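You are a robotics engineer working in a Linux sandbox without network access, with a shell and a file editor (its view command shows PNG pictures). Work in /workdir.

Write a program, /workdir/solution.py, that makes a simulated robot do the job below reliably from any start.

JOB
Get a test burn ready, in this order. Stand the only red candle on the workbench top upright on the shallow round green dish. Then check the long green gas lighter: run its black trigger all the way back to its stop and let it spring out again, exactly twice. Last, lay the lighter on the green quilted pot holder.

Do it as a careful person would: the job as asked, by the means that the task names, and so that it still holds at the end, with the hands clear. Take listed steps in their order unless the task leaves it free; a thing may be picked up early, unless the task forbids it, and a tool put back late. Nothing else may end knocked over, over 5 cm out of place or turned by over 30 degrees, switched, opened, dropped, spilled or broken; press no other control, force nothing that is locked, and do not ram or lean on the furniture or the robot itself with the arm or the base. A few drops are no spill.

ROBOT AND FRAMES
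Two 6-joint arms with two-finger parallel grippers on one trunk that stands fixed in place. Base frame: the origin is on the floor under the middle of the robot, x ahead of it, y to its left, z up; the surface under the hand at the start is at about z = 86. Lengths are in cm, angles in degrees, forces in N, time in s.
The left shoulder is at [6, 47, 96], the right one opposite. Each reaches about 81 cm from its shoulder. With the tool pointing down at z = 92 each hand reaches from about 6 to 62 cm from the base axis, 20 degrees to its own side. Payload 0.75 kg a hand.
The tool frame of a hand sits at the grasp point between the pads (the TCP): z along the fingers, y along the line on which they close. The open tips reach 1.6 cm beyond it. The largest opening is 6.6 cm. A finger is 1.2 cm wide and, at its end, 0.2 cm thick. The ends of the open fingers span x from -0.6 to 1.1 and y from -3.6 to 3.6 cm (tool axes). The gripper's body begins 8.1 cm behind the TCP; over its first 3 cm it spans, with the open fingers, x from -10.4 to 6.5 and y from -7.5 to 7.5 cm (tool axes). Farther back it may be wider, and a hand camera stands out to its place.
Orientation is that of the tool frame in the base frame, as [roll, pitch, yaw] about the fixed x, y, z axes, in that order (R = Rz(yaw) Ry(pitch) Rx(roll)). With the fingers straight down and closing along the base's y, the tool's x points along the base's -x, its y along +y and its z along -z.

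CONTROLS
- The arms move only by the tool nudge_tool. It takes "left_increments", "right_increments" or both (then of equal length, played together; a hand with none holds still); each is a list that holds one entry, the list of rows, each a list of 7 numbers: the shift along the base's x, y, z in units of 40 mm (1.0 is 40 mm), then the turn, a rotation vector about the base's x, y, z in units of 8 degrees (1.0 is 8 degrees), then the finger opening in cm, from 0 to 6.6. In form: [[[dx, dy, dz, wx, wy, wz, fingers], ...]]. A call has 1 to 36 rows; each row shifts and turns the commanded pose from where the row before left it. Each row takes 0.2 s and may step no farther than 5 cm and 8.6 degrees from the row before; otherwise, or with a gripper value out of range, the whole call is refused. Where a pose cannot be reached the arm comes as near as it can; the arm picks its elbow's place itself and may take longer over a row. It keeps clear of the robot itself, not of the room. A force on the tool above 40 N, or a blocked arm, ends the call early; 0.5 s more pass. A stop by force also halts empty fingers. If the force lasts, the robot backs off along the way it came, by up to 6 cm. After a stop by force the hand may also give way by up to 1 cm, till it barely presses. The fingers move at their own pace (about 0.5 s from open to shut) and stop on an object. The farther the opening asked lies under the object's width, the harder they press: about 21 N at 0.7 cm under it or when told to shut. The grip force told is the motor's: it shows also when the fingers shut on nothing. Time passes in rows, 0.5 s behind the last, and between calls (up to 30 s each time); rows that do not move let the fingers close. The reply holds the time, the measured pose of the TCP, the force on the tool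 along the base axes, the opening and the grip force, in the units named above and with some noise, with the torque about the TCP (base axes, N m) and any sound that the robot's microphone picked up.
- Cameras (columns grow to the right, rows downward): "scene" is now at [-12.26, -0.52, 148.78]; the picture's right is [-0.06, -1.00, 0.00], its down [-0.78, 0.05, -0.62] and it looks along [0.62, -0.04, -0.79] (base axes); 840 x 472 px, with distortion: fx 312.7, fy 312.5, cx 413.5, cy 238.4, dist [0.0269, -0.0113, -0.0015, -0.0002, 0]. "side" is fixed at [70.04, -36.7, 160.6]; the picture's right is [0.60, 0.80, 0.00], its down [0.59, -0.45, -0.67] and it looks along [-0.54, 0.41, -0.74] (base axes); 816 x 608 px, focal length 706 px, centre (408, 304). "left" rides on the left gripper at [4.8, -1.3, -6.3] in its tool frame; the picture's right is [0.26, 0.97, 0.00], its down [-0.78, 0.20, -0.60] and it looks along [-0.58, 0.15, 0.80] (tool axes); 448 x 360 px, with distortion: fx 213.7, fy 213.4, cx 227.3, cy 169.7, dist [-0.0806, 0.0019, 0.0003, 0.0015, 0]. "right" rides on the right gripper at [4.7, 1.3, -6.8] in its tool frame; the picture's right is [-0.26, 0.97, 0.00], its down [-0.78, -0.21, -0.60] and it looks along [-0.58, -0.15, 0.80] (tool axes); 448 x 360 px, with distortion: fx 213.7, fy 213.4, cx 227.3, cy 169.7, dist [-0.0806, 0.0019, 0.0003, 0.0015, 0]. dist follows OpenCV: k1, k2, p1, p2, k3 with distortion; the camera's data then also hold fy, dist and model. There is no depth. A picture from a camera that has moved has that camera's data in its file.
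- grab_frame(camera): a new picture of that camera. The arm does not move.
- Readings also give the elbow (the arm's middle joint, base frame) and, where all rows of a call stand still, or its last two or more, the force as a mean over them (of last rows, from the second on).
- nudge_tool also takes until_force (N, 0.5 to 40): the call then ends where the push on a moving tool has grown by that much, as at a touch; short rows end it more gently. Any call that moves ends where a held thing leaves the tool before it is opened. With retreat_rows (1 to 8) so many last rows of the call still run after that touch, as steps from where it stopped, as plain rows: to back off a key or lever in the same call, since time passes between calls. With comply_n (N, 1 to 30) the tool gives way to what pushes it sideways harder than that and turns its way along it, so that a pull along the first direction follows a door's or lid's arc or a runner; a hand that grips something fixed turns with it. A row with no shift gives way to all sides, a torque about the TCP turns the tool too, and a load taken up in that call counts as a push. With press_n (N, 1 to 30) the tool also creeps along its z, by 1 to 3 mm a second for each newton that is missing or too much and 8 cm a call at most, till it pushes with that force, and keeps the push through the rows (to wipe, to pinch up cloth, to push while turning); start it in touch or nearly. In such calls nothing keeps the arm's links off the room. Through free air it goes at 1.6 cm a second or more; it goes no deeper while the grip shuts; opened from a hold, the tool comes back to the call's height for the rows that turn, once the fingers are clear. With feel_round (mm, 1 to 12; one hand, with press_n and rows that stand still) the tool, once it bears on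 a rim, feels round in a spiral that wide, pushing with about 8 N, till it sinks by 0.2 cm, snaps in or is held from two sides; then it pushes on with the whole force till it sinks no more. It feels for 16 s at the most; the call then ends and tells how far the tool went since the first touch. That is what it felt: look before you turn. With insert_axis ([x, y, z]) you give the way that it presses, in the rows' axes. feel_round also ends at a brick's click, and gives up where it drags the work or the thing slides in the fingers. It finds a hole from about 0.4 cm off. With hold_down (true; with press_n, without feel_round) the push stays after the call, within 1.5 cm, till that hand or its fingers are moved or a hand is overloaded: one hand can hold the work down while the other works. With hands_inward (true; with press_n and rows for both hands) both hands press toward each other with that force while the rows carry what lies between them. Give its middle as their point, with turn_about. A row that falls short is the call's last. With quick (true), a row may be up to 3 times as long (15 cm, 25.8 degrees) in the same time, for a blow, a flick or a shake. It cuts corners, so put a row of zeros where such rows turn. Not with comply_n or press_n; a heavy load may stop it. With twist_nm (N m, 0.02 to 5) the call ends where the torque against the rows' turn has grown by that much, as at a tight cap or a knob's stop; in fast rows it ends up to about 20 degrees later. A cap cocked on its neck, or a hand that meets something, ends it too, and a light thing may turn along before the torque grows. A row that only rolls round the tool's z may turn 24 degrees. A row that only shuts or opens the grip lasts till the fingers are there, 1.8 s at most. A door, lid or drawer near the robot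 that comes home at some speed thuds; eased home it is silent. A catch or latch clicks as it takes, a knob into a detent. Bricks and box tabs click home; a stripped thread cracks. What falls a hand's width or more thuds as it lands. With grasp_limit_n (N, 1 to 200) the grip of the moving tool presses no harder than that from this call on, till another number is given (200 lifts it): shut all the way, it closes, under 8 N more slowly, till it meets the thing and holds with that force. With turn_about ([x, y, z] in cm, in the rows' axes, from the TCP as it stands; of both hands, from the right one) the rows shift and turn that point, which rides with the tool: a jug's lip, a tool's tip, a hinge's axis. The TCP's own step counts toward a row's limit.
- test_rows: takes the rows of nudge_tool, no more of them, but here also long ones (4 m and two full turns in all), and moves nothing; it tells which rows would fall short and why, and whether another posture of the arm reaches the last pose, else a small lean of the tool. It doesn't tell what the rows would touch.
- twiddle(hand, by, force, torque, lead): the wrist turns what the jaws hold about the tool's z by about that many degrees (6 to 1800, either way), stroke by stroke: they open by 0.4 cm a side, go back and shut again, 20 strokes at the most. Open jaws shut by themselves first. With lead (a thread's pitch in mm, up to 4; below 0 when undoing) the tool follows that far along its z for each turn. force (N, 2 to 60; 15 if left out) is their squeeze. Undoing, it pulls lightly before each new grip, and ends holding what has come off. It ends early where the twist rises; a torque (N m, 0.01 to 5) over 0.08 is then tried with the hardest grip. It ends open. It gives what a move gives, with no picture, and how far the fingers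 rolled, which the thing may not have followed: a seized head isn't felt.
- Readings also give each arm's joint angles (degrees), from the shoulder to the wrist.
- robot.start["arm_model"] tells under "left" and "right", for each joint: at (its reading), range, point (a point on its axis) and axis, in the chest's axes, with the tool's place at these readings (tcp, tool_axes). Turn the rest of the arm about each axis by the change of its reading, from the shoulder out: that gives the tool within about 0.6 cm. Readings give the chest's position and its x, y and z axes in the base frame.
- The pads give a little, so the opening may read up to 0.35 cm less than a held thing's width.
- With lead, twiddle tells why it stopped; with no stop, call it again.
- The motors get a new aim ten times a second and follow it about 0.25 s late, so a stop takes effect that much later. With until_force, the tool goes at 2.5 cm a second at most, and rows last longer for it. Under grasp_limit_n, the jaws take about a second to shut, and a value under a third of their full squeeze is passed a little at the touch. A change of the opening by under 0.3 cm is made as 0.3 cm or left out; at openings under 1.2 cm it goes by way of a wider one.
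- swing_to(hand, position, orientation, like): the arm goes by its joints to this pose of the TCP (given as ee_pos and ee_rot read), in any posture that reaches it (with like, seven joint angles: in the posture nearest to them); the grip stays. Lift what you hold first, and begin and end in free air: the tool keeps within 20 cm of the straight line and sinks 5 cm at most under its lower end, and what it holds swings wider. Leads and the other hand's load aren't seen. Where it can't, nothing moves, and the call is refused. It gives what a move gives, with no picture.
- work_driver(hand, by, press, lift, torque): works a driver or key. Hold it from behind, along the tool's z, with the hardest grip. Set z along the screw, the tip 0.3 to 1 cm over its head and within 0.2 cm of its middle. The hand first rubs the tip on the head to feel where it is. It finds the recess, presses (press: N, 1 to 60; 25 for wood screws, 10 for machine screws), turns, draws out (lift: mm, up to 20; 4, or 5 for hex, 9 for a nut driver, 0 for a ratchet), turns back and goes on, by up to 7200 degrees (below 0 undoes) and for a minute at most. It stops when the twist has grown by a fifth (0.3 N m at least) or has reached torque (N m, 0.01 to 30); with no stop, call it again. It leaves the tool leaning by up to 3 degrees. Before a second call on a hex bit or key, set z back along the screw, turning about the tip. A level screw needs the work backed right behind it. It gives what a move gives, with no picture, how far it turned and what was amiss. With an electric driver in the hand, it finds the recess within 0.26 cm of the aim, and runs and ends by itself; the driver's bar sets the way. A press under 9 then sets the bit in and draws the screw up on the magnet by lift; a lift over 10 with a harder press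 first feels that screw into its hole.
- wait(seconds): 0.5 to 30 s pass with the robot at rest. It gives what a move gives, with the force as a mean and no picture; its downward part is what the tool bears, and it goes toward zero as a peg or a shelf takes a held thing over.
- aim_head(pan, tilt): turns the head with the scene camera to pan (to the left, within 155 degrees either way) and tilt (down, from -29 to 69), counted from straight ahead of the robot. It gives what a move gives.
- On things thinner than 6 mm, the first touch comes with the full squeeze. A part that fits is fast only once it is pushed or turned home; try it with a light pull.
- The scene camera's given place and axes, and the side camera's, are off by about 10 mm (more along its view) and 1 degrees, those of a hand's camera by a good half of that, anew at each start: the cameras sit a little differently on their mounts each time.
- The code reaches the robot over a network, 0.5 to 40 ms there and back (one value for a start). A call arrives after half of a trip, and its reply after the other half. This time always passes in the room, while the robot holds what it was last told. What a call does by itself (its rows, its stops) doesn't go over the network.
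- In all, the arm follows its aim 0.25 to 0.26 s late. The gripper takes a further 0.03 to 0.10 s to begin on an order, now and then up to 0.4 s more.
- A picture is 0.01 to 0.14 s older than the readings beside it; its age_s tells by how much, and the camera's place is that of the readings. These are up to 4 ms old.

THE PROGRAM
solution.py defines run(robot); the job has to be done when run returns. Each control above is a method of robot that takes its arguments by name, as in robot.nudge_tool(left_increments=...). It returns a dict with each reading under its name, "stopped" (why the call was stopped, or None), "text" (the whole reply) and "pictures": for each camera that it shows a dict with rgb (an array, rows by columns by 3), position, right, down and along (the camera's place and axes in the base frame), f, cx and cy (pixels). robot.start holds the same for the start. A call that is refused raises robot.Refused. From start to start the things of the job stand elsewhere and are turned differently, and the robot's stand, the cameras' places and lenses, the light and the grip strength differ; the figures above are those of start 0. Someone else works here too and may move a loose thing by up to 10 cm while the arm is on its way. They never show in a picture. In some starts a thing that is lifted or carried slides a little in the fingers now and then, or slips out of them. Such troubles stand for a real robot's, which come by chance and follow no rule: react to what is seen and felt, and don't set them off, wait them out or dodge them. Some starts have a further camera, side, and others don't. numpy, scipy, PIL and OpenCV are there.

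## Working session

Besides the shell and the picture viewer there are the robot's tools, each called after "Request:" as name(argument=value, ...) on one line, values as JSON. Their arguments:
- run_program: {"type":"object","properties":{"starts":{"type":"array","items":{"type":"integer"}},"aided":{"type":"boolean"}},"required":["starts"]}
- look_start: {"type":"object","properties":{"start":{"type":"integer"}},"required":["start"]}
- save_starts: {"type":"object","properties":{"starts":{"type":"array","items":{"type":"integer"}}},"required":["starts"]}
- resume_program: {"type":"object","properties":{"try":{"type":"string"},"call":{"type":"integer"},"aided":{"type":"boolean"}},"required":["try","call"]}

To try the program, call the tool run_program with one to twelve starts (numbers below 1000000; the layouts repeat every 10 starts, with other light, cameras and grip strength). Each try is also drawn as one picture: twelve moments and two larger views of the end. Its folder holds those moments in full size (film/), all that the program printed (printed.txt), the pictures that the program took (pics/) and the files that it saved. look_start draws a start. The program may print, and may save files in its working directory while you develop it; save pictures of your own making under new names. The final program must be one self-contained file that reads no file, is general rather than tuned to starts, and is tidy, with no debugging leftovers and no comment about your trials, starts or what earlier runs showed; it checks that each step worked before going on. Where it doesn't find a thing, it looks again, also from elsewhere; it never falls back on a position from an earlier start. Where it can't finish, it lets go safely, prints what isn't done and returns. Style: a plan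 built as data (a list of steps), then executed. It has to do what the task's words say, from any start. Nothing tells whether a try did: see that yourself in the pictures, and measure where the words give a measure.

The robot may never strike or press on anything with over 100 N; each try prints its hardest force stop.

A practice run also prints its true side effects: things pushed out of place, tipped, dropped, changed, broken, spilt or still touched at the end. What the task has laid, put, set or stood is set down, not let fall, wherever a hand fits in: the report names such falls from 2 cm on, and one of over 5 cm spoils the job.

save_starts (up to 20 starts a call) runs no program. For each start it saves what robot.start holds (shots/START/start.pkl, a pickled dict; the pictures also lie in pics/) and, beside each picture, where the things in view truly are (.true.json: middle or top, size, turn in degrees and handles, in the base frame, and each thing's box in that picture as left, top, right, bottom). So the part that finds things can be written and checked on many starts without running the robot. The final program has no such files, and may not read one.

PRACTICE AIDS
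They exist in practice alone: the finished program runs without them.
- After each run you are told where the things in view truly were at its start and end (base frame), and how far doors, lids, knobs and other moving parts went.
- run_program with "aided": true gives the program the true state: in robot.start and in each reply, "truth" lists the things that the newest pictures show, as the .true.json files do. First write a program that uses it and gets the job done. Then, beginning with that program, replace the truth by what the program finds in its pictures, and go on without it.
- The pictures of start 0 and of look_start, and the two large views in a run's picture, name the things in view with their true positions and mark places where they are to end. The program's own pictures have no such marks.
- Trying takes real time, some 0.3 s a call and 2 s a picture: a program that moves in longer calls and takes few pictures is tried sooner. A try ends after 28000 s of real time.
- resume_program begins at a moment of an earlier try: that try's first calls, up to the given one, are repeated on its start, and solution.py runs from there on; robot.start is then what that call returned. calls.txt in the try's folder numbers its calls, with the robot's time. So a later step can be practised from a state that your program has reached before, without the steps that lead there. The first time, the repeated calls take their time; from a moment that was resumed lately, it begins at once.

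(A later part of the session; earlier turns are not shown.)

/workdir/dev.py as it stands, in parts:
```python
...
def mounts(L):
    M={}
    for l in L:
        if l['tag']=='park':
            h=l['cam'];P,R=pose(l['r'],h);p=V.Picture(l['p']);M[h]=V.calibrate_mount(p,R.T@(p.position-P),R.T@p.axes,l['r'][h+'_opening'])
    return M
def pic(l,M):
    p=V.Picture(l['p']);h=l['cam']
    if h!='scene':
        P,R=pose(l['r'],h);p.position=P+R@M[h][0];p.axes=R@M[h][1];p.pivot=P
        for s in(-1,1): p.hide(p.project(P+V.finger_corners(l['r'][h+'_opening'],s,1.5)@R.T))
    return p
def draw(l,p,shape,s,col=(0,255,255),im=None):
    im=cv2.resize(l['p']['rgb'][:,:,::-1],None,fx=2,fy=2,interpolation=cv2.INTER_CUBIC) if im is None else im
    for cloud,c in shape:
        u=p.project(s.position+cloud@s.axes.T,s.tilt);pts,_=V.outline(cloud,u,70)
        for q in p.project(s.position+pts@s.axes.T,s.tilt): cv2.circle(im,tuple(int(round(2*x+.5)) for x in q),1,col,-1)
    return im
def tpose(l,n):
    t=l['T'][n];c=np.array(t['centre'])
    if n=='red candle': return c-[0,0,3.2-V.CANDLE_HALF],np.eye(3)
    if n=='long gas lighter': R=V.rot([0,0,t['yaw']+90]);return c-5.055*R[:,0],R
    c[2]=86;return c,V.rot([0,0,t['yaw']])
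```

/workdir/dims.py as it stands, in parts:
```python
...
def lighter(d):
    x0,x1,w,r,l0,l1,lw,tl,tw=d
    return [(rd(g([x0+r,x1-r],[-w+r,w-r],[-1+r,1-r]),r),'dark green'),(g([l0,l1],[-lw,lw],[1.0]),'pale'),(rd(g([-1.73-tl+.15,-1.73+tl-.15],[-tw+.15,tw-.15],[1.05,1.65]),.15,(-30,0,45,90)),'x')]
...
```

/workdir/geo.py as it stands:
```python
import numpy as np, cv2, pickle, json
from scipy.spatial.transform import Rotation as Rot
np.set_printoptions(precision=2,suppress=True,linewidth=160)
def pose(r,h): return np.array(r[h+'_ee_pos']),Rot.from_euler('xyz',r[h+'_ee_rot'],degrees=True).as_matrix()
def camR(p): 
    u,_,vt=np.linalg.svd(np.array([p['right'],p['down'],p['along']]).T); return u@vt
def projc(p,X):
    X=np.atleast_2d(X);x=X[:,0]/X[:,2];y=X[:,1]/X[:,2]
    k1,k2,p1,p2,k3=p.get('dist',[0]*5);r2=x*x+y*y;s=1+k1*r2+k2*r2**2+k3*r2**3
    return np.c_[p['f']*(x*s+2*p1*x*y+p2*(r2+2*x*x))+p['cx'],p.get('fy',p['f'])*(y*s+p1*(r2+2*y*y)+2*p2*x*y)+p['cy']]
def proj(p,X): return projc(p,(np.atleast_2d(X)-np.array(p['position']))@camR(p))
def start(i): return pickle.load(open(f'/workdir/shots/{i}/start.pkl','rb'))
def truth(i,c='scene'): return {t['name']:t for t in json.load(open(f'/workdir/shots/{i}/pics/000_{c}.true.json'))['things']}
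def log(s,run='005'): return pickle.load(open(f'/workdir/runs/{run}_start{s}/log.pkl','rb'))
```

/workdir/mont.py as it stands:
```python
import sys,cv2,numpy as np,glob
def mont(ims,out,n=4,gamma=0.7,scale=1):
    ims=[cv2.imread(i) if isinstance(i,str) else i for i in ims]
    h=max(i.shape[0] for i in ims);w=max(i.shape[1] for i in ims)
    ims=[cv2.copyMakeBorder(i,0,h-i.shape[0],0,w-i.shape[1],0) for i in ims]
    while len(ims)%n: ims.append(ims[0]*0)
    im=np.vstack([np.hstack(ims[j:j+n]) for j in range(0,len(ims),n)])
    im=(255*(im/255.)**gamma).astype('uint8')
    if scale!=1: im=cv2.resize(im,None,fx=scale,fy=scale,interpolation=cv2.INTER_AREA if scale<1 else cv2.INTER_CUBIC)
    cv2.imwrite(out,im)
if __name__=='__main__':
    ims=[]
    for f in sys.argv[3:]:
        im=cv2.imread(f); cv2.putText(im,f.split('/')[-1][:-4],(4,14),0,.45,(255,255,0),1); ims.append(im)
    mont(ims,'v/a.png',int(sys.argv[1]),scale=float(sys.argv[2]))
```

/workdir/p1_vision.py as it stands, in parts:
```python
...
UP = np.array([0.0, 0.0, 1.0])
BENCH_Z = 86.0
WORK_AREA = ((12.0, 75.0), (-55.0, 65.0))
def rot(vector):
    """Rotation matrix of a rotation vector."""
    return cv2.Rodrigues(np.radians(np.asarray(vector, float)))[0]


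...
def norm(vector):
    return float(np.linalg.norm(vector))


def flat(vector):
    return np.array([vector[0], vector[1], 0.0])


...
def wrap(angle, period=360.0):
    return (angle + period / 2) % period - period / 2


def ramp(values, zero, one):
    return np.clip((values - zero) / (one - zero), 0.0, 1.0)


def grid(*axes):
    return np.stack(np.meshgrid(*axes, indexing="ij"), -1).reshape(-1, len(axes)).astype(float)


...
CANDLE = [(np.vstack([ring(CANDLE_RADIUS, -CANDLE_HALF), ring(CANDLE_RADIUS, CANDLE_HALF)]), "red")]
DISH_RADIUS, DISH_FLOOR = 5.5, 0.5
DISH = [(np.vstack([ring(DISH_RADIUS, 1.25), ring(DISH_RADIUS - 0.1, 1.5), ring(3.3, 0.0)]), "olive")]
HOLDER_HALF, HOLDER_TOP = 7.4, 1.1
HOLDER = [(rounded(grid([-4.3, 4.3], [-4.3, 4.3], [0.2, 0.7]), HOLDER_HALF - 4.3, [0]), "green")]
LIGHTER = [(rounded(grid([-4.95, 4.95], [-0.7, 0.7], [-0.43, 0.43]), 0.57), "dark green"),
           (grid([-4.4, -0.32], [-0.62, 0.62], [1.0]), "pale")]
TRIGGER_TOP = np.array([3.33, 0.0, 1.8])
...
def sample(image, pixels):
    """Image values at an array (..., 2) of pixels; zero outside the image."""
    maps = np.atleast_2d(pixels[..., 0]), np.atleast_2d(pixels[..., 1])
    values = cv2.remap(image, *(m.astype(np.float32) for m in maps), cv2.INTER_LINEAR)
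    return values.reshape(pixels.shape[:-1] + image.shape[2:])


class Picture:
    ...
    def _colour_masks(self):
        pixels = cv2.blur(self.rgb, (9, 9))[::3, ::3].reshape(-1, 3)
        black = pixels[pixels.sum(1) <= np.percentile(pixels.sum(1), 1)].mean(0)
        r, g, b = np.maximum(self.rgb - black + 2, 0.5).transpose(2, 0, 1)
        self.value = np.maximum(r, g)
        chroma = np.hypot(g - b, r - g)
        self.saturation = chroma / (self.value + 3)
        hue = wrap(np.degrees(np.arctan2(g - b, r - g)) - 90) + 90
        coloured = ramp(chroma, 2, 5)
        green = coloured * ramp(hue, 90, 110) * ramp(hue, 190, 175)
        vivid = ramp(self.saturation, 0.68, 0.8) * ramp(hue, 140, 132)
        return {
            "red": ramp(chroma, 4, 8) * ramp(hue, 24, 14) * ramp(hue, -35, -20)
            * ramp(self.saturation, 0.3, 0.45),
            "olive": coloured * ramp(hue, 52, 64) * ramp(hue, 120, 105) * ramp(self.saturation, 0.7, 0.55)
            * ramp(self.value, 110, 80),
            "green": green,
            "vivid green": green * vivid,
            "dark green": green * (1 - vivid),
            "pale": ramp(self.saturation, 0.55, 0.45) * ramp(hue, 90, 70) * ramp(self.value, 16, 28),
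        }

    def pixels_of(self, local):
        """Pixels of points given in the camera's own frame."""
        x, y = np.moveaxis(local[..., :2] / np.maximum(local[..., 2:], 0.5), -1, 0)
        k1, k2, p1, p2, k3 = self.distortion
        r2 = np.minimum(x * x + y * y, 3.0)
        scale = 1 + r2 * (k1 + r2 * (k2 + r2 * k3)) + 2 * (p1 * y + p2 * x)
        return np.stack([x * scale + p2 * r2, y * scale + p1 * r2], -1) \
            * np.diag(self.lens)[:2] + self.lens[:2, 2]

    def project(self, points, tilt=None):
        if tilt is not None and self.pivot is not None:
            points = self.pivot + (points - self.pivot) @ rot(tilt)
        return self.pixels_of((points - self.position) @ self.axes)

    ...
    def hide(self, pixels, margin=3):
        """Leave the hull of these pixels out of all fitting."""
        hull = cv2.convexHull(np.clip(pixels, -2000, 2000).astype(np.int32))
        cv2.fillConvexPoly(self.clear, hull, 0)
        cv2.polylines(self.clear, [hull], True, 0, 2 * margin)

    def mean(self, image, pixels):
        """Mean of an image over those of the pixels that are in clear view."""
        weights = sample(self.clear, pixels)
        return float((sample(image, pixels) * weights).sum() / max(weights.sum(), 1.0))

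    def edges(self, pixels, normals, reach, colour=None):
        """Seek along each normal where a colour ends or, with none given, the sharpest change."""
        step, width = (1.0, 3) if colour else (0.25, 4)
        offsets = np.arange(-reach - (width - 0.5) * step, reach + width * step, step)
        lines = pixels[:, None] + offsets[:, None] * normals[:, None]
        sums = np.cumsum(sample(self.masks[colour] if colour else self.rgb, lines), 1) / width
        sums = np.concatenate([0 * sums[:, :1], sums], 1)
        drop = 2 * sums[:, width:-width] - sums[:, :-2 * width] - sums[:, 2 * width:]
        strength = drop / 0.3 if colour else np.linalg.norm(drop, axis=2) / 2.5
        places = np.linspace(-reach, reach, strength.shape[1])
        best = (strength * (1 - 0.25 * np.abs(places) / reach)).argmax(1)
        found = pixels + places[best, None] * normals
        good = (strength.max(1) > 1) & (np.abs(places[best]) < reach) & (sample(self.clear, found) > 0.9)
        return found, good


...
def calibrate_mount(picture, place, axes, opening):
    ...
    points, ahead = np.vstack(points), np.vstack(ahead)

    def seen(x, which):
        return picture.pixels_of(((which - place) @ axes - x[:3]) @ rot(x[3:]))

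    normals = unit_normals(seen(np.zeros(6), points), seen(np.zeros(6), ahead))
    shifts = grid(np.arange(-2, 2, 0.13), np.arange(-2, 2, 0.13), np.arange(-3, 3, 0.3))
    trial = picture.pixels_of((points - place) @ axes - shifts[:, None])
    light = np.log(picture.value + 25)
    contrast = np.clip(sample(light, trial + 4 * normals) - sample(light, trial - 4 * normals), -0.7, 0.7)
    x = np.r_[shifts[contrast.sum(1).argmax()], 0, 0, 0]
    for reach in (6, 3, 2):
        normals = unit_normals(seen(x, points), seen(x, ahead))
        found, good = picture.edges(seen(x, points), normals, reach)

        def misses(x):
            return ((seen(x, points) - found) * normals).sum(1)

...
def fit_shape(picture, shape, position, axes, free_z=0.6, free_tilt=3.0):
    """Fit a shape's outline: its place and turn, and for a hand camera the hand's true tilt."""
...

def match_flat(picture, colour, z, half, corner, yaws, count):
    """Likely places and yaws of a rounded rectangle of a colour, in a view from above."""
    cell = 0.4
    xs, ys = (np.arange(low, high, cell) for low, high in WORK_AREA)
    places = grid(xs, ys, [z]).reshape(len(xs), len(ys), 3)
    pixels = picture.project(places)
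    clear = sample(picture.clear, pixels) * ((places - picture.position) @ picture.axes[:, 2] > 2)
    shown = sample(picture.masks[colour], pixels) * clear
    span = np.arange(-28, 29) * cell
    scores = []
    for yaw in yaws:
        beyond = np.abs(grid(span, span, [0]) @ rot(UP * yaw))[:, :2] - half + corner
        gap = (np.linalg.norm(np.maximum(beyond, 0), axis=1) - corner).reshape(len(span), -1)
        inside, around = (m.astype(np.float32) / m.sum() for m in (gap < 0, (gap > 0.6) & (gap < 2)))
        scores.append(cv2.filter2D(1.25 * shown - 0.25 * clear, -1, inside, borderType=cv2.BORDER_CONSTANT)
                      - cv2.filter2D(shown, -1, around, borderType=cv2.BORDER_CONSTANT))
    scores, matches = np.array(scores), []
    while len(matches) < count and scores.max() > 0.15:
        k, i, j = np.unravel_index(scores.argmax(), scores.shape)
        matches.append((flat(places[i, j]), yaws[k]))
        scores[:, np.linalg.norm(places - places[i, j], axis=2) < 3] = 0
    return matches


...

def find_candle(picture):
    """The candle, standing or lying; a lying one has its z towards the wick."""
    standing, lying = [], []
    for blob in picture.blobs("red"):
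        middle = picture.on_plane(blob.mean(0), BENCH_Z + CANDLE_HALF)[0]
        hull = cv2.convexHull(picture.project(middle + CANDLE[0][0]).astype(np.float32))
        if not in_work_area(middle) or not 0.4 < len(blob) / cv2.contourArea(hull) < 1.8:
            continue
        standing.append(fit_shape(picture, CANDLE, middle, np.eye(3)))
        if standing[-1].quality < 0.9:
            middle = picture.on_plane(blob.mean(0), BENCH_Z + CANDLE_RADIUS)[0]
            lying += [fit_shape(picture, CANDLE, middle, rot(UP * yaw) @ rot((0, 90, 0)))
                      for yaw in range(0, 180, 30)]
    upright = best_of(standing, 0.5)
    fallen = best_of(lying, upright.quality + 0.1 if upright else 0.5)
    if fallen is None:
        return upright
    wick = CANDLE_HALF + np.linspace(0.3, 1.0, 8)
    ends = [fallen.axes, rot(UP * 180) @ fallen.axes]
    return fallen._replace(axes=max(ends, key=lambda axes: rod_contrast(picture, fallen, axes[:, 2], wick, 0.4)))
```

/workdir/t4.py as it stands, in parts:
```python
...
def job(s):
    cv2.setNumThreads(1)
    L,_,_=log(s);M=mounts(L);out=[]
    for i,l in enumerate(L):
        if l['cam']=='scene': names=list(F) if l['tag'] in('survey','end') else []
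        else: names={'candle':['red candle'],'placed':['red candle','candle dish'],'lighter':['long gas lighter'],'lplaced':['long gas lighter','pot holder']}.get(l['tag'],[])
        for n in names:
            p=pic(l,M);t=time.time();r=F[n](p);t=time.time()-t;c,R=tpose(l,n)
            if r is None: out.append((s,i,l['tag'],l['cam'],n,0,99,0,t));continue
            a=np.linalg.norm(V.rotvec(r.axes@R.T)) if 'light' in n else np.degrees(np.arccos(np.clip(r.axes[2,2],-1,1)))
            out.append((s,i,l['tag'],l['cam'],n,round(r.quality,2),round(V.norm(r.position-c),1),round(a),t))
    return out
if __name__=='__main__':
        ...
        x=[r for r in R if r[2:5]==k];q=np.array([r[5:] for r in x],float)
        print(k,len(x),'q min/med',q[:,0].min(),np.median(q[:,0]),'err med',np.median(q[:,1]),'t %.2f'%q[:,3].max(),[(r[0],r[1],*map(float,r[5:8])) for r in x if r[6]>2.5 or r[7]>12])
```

View /workdir/v/a.png

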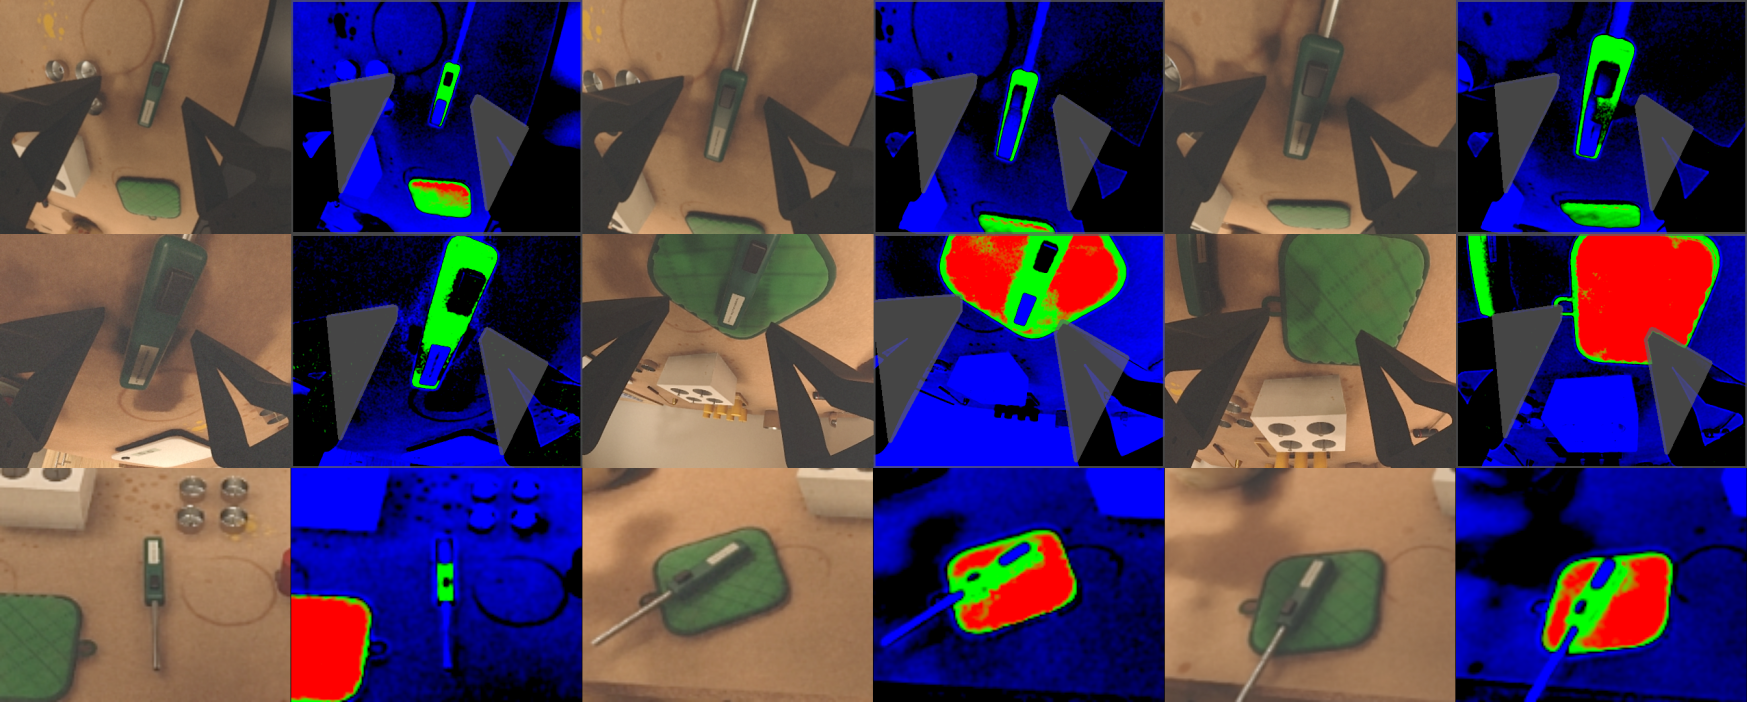

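```bash
cd /workdir && python3 - <<'E'
s=open('p1_vision.py').read()
a=s.index('        self.value = np.maximum(r, g)');b=s.index('    def pixels_of')
s=s[:a]+'''        value, chroma = np.maximum(r, g), np.hypot(g - b, r - g)
        saturation = chroma / (value + 3)
        hue = wrap(np.degrees(np.arctan2(g - b, r - g)) - 90) + 90
        return {
            "red": ramp(chroma, 4, 8) * ramp(hue, 24, 14) * ramp(hue, -35, -20) * ramp(saturation, 0.3, 0.45),
            "olive": ramp(chroma, 2, 5) * ramp(hue, 52, 64) * ramp(hue, 120, 105) * ramp(saturation, 0.7, 0.55)
            * ramp(value, 110, 80),
            "green": ramp(chroma, 2, 5) * ramp(hue, 90, 110) * ramp(hue, 190, 175),
            "bright": 2 * np.log(value + 8),
            "dark": -2 * np.log(value + 8),
        }

'''+s[b:]
s=s.replace("    light = np.log(picture.value + 25)\n","    light = np.log(np.exp(picture.masks[\"bright\"] / 2) + 17)\n")
s=s.replace('0.57), "dark green")','0.57), "dark")').replace('[1.0]), "pale")','[1.0]), "bright")')
a=s.index('def match_flat');b=s.index('def find_candle')
s=s[:a]+'''class TopView:
    """A picture laid out on a level plane over the work area."""

    CELL = 0.3

    def __init__(self, picture, z):
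        xs, ys = (np.arange(low, high, self.CELL) for low, high in WORK_AREA)
        self.places = grid(xs, ys, [z]).reshape(len(xs), len(ys), 3)
        pixels = picture.project(self.places)
        in_front = (self.places - picture.position) @ picture.axes[:, 2] > 2
        self.clear = sample(picture.clear, pixels) * in_front
        self.masks = {name: sample(mask, pixels) for name, mask in picture.masks.items()}

    def morph(self, image, operation, width):
        size = 2 * round(width / self.CELL / 2) + 1
        return cv2.morphologyEx(image, operation, cv2.getStructuringElement(cv2.MORPH_ELLIPSE, (size, size)))

    def dark_green_bars(self):
        """Narrow greenish things that are darker than their ground, with labels and glare filled in."""
        filled = self.morph(self.masks["bright"] + 12 * (1 - self.clear), cv2.MORPH_OPEN, 1.8)
        narrow = ramp(self.morph(filled, cv2.MORPH_BLACKHAT, 6.0), 0.3, 0.8)
        return narrow * self.morph(self.masks["green"] + self.masks["olive"], cv2.MORPH_CLOSE, 2.4).clip(0, 1)

    def matches(self, mask, half, corner, yaws, count):
        """Likely places on the bench, and yaws, of a rounded rectangle in a mask."""
        shown = mask * self.clear
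        span = np.arange(-38, 39) * self.CELL
        scores = []
        for yaw in yaws:
            beyond = np.abs(grid(span, span, [0]) @ rot(UP * yaw))[:, :2] - half + corner
            gap = (np.linalg.norm(np.maximum(beyond, 0), axis=1) - corner).reshape(len(span), -1)
            terms = ((1.25 * shown - 0.25 * self.clear, gap < 0), (-shown, (gap > 0.5) & (gap < 2)))
            scores.append(sum(cv2.filter2D(image, -1, zone / zone.sum(), borderType=cv2.BORDER_CONSTANT)
                              for image, zone in terms))
        scores, found = np.array(scores), []
        while len(found) < count and scores.max() > 0.15:
            k, i, j = np.unravel_index(scores.argmax(), scores.shape)
            found.append((flat(self.places[i, j]) + BENCH_Z * UP, rot(UP * yaws[k])))
            scores[:, np.linalg.norm(self.places - self.places[i, j], axis=2) < 3] = 0
        return found


def best_of(sightings, least):
    return max((s for s in sightings if s.quality >= least), key=lambda s: s.quality, default=None)


def rod_contrast(picture, sighting, axis, along, aside):
    """How clearly a thin rod shows against what lies on both sides of it."""
    line = sighting.position + np.outer(along, axis)
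    across = np.cross(axis, sighting.position - picture.position)
    left, middle, right = (picture.project(line + k * aside * across / norm(across), sighting.tilt)
                           for k in (-1, 0, 1))
    light = np.log(picture.rgb + 10)
    differences = [np.linalg.norm(sample(light, middle) - sample(light, side), axis=1) for side in (left, right)]
    return picture.mean(np.minimum(*differences), middle)


def label_contrast(picture, lighter):
    """How much brighter the label's place is than the rim beside it and than the trigger's place."""
    def pixels(xs, y, z):
        return picture.project(lighter.position + grid(xs, [y], [z]) @ lighter.axes.T, lighter.tilt)

    along = np.linspace(-4.0, -0.7, 12)
    label = pixels(along, 0.3, 1.0)
    others = [pixels(along, -1.0, 0.9), pixels(along, 1.0, 0.9), pixels(4.5 + along / 2, 0, 1.8)]
    light = picture.masks["bright"]
    return picture.mean(sample(light, label) - np.max([sample(light, p) for p in others], 0), label)


def find_dish(picture):
    view = TopView(picture, BENCH_Z + 1.3)
    poses = view.matches(view.masks["olive"], DISH_RADIUS, DISH_RADIUS, [0], 2)
    return best_of((fit_shape(picture, DISH, *pose) for pose in poses), 0.5)


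def find_holder(picture):
    view = TopView(picture, BENCH_Z + 0.6)
    poses = view.matches(view.masks["green"], HOLDER_HALF, 3.0, range(0, 90, 10), 1)
    return best_of((fit_shape(picture, HOLDER, *pose) for pose in poses), 0.4)


def find_lighter(picture):
    """The lighter, label up or rolled over; its label or else its barrel tells the ends apart."""
    view = TopView(picture, BENCH_Z + 1.3)
    rolled = []
    for place, axes in view.matches(view.dark_green_bars(), (5.6, 1.35), 0.5, range(0, 180, 6), 3):
        body = fit_shape(picture, LIGHTER[:1], place + UP, axes)
        ends = [body, body._replace(axes=rot(UP * 180) @ body.axes)]
        body = max(ends, key=lambda end: label_contrast(picture, end))
        whole = fit_shape(picture, LIGHTER, body.position, body.axes)
        if whole.quality > 0.55 and label_contrast(picture, whole) > 0.4:
            return whole
        barrels = [rod_contrast(picture, end, end.axes[:, 0], np.linspace(6.2, 14, 20), 1.0) for end in ends]
        if max(barrels) > 0.1:
            axes = ends[np.argmax(barrels)].axes
            rolled += [fit_shape(picture, LIGHTER[:1], place + UP, axes @ rot((roll, 0, 0))) for roll in (90, 180)]
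    return best_of(rolled, 0.6)


'''+s[b:]
a=s.index('    def mean(self');b=s.index('    def edges')
s=s[:a]+'''    def mean(self, values, pixels):
        """Mean of those values whose pixels are in clear view."""
        weights = sample(self.clear, pixels)
        return float((values * weights).sum() / max(weights.sum(), 3.0))

'''+s[b:]
open('p1_vision.py','w').write(s)
t=open('t4.py').read()
t=t.replace("p=pic(l,M);t=time.time()","p=pic(l,M)\n            if n=='candle dish':\n                k=V.find_candle(p)\n                if k: p.hide(p.project(k.position+V.CANDLE[0][0]@k.axes.T,k.tilt),2)\n            t=time.time()").replace("Pool(8)","Pool(2)").replace("r[6]>2.5","r[6]>(5.3 if r[3]=='scene' else 2.5)")
open('t4.py','w').write(t)
E
export OMP_NUM_THREADS=1 OPENBLAS_NUM_THREADS=1; python3 t4.py
```

```text
('candle', 'right', 'red candle') 40 q min/med 0.71 0.9 err med 0.6 t 0.41 []
('end', 'scene', 'candle dish') 10 q min/med 0.56 0.88 err med 1.35 t 0.08 []
('end', 'scene', 'long gas lighter') 10 q min/med 0.77 0.8 err med 1.85 t 0.64 [(0, 33, 0.77, 1.7, 90.0), (1, 33, 0.77, 4.0, 176.0), (2, 33, 0.83, 1.1, 180.0), (3, 33, 0.81, 4.9, 180.0), (4, 33, 0.82, 2.8, 90.0), (6, 33, 0.87, 1.1, 90.0), (7, 33, 0.77, 1.2, 180.0), (8, 33, 0.78, 1.4, 90.0), (9, 33, 1.0, 10.7, 180.0)]
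('end', 'scene', 'pot holder') 10 q min/med 0.56 0.6699999999999999 err med 2.1500000000000004 t 0.12 []
('end', 'scene', 'red candle') 10 q min/med 0.92 0.97 err med 1.7999999999999998 t 0.03 []
('lighter', 'left', 'long gas lighter') 80 q min/med 0.87 1.0 err med 0.6 t 0.44 []
('lplaced', 'left', 'long gas lighter') 10 q min/med 0.0 0.3 err med 52.2 t 0.71 [(0, 32, 0.62, 4.1, 177.0), (1, 32, 0.0, 99.0, 0.0), (4, 32, 0.0, 99.0, 0.0), (6, 32, 0.0, 99.0, 0.0), (7, 32, 0.79, 5.4, 180.0), (8, 32, 0.0, 99.0, 0.0), (9, 32, 0.0, 99.0, 0.0)]
('lplaced', 'left', 'pot holder') 10 q min/med 0.69 0.825 err med 1.5 t 0.15 []
('placed', 'right', 'candle dish') 30 q min/med 0.0 0.935 err med 0.75 t 0.11 [(9, 14, 0.0, 99.0, 0.0)]
('placed', 'right', 'red candle') 30 q min/med 0.77 0.915 err med 0.6 t 0.34 []
('survey', 'scene', 'candle dish') 20 q min/med 0.58 0.9 err med 1.45 t 0.10 []
('survey', 'scene', 'long gas lighter') 20 q min/med 0.81 0.99 err med 1.4 t 0.35 []
('survey', 'scene', 'pot holder') 20 q min/med 0.57 0.67 err med 2.1500000000000004 t 0.14 []
('survey', 'scene', 'red candle') 20 q min/med 0.91 0.985 err med 1.7999999999999998 t 0.04 []
```

```bash
cd /workdir && cat > t5.py <<'E'
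from dev import *
ims=[]
cases=eval(sys.argv[1])
for c in cases:
    s,i=c[:2]
    L,_,_=log(s,*c[2:]);M=mounts(L);l=L[i];p=pic(l,M)
    v=V.TopView(p,87.3);m=v.dark_green_bars();c0=tpose(l,'long gas lighter')[0]
    r=V.find_lighter(p)
    a=draw(l,p,V.LIGHTER,r) if r else cv2.resize(l['p']['rgb'][:,:,::-1],None,fx=2,fy=2)
    m=np.dstack([m*v.clear*255,(v.masks['bright']-5).clip(0,5)*50,m*v.clear*255]).astype('uint8')
    for pl,ax in v.matches(v.dark_green_bars(),(5.6,1.35),.5,range(0,180,6),3):
        f=lambda q:(int((q[1]+55)/.3),int((q[0]-12)/.3));cv2.line(m,f(pl-5.5*ax[:,0]),f(pl+5.5*ax[:,0]),(0,0,255),1)
    m=cv2.getRectSubPix(m,(120,120),((c0[1]+55)/.3,(c0[0]-12)/.3))[::-1,::-1];m=cv2.resize(m,None,fx=3,fy=3)
    if l['cam']=='scene':
        u=2*p.project(c0).astype(int);a=cv2.resize(a[u[1]-90:u[1]+90,u[0]-112:u[0]+112],None,fx=2,fy=2)
    else: a=cv2.resize(a,None,fx=.5,fy=.5,interpolation=cv2.INTER_AREA)
    ims+=[a,m]
    if r: print(c,r.quality,V.label_contrast(p,r))
mont(ims,'v/a.png',6,gamma=.7,scale=.65)
E
python3 t5.py "[(0,32),(1,32),(4,32),(7,32),(6,32),(0,33),(1,33),(3,33),(9,33)]"
```

```text
(0, 32) 0.6206896551724138 0.9941761493682861
(7, 32) 0.7916666666666666 0.0
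(0, 33) 0.7666666666666667 -1.846666932106018
(1, 33) 0.7698412698412699 0.9850092530250549
(3, 33) 0.8111111111111111 -1.5412791967391968
(9, 33) 1.0 -1.2878261804580688
```

View /workdir/v/a.png

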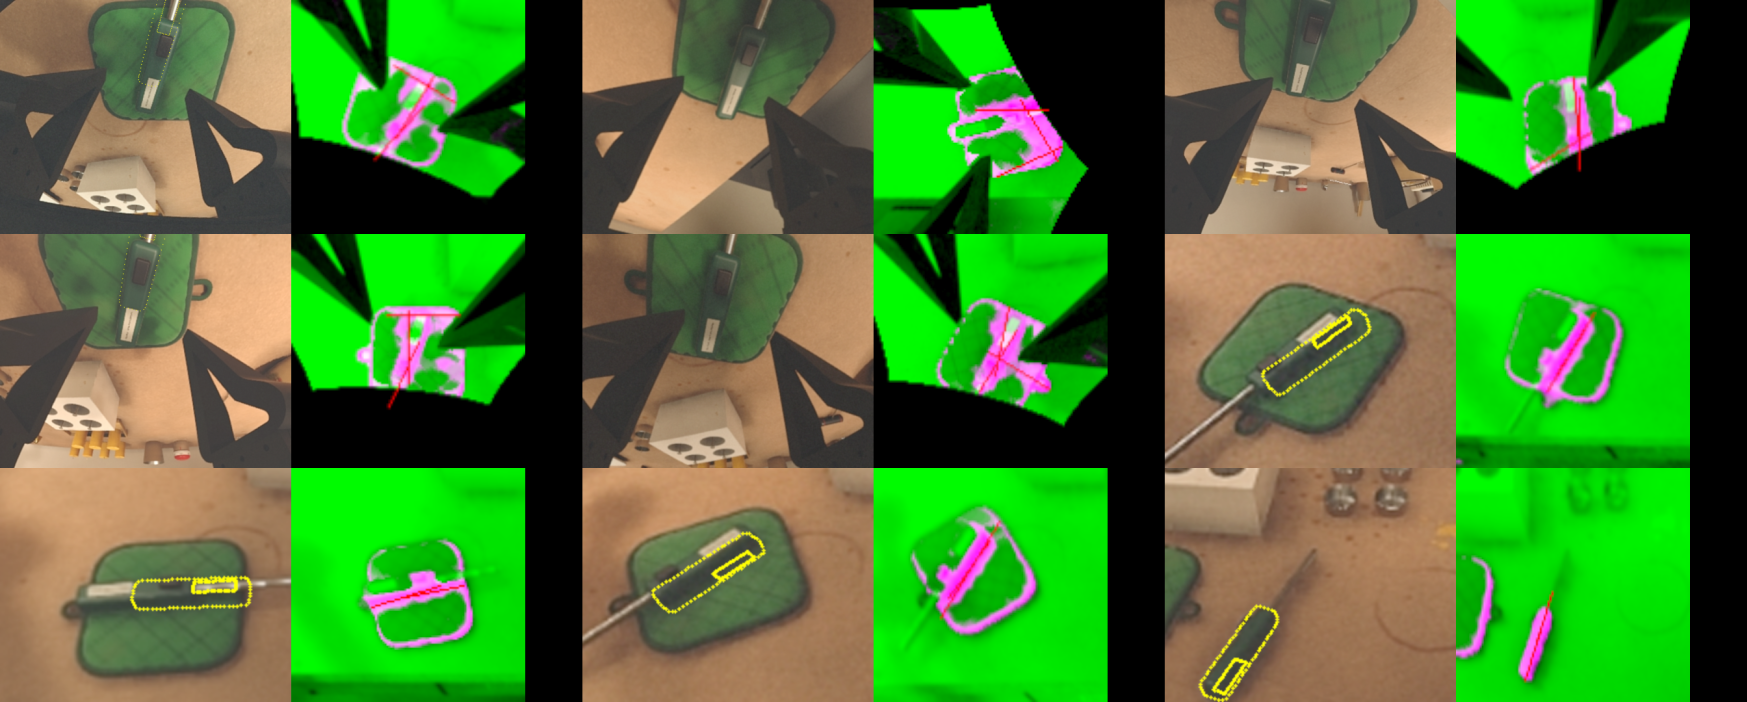

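```bash
cd /workdir && python3 - <<'E'
s=open('p1_vision.py').read()
s=s.replace('''        return {
            "red"''','''        green = ramp(chroma, 2, 5) * ramp(hue, 90, 110) * ramp(hue, 190, 175)
        vivid = green * ramp(saturation, 0.68, 0.8) * ramp(hue, 140, 132)
        return {
            "red"''')
s=s.replace('''"green": ramp(chroma, 2, 5) * ramp(hue, 90, 110) * ramp(hue, 190, 175),''','"green": green,')
s=s.replace('"dark": -2 * np.log(value + 8),','"dull": -2 * np.log(value + 8) - 2 * vivid,').replace('0.57), "dark")','0.57), "dull")')
s=s.replace('''filled = self.morph(self.masks["bright"] + 12 * (1 - self.clear), cv2.MORPH_OPEN, 1.8)
        narrow = ramp(self.morph(filled, cv2.MORPH_BLACKHAT, 6.0), 0.3, 0.8)''','''filled = self.morph(self.masks["dull"] - 12 * (1 - self.clear), cv2.MORPH_CLOSE, 2.4)
        narrow = ramp(self.morph(filled, cv2.MORPH_TOPHAT, 6.0), 0.4, 1.6) * (1 - self.masks["vivid"])''')
s=s.replace('"green": green,','"green": green,\n            "vivid": vivid,')
s=s.replace("pixels(4.5 + along / 2, 0, 1.8)]","pixels(4.5 + along / 2, 0, 1.8),\n              pixels(0 * along - 5.0, 0.3, 1.0)]")
s=s.replace("for p in others], 0), label)","for p in others], 0), label)")
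s=s.replace('''        if whole.quality > 0.55 and label_contrast(picture, whole) > 0.4:
            return whole
''','''        if label_contrast(picture, whole) > 0.4:
            if whole.quality > 0.85:
                return whole
            upright.append(whole)
''').replace("    rolled = []\n","    upright, rolled = [], []\n").replace("    return best_of(rolled, 0.6)","    return best_of(upright, 0.55) or best_of(rolled, 0.6)")
open('p1_vision.py','w').write(s)
E
export OMP_NUM_THREADS=1 OPENBLAS_NUM_THREADS=1; python3 t4.py | grep lighter;python3 t5.py "[(0,32),(1,32),(4,32),(7,32),(8,32),(0,33),(1,33),(3,33),(8,33)]"
```

```text
('end', 'scene', 'long gas lighter') 10 q min/med 0.65 0.745 err med 2.2 t 0.65 [(3, 33, 0.77, 5.3, 180.0), (7, 33, 0.74, 2.6, 180.0), (9, 33, 1.0, 10.7, 180.0)]
('lighter', 'left', 'long gas lighter') 80 q min/med 0.87 1.0 err med 0.6 t 0.46 []
('lplaced', 'left', 'long gas lighter') 10 q min/med 0.0 0.705 err med 0.95 t 0.80 [(3, 32, 0.0, 99.0, 0.0), (9, 32, 0.0, 99.0, 0.0)]
('survey', 'scene', 'long gas lighter') 20 q min/med 0.81 0.99 err med 1.4 t 0.59 []
(0, 32) 0.7301587301587301 2.4700701236724854
(1, 32) 0.7222222222222222 2.0845768451690674
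(4, 32) 0.9545454545454546 2.584543466567993
(7, 32) 0.7619047619047619 2.736856698989868
(8, 32) 0.6587301587301587 0.6236767768859863
(0, 33) 0.7142857142857143 0.8683406710624695
(1, 33) 0.9047619047619048 0.8944778442382812
(3, 33) 0.7666666666666667 -1.4778199195861816
(8, 33) 0.753968253968254 0.9737052321434021
```

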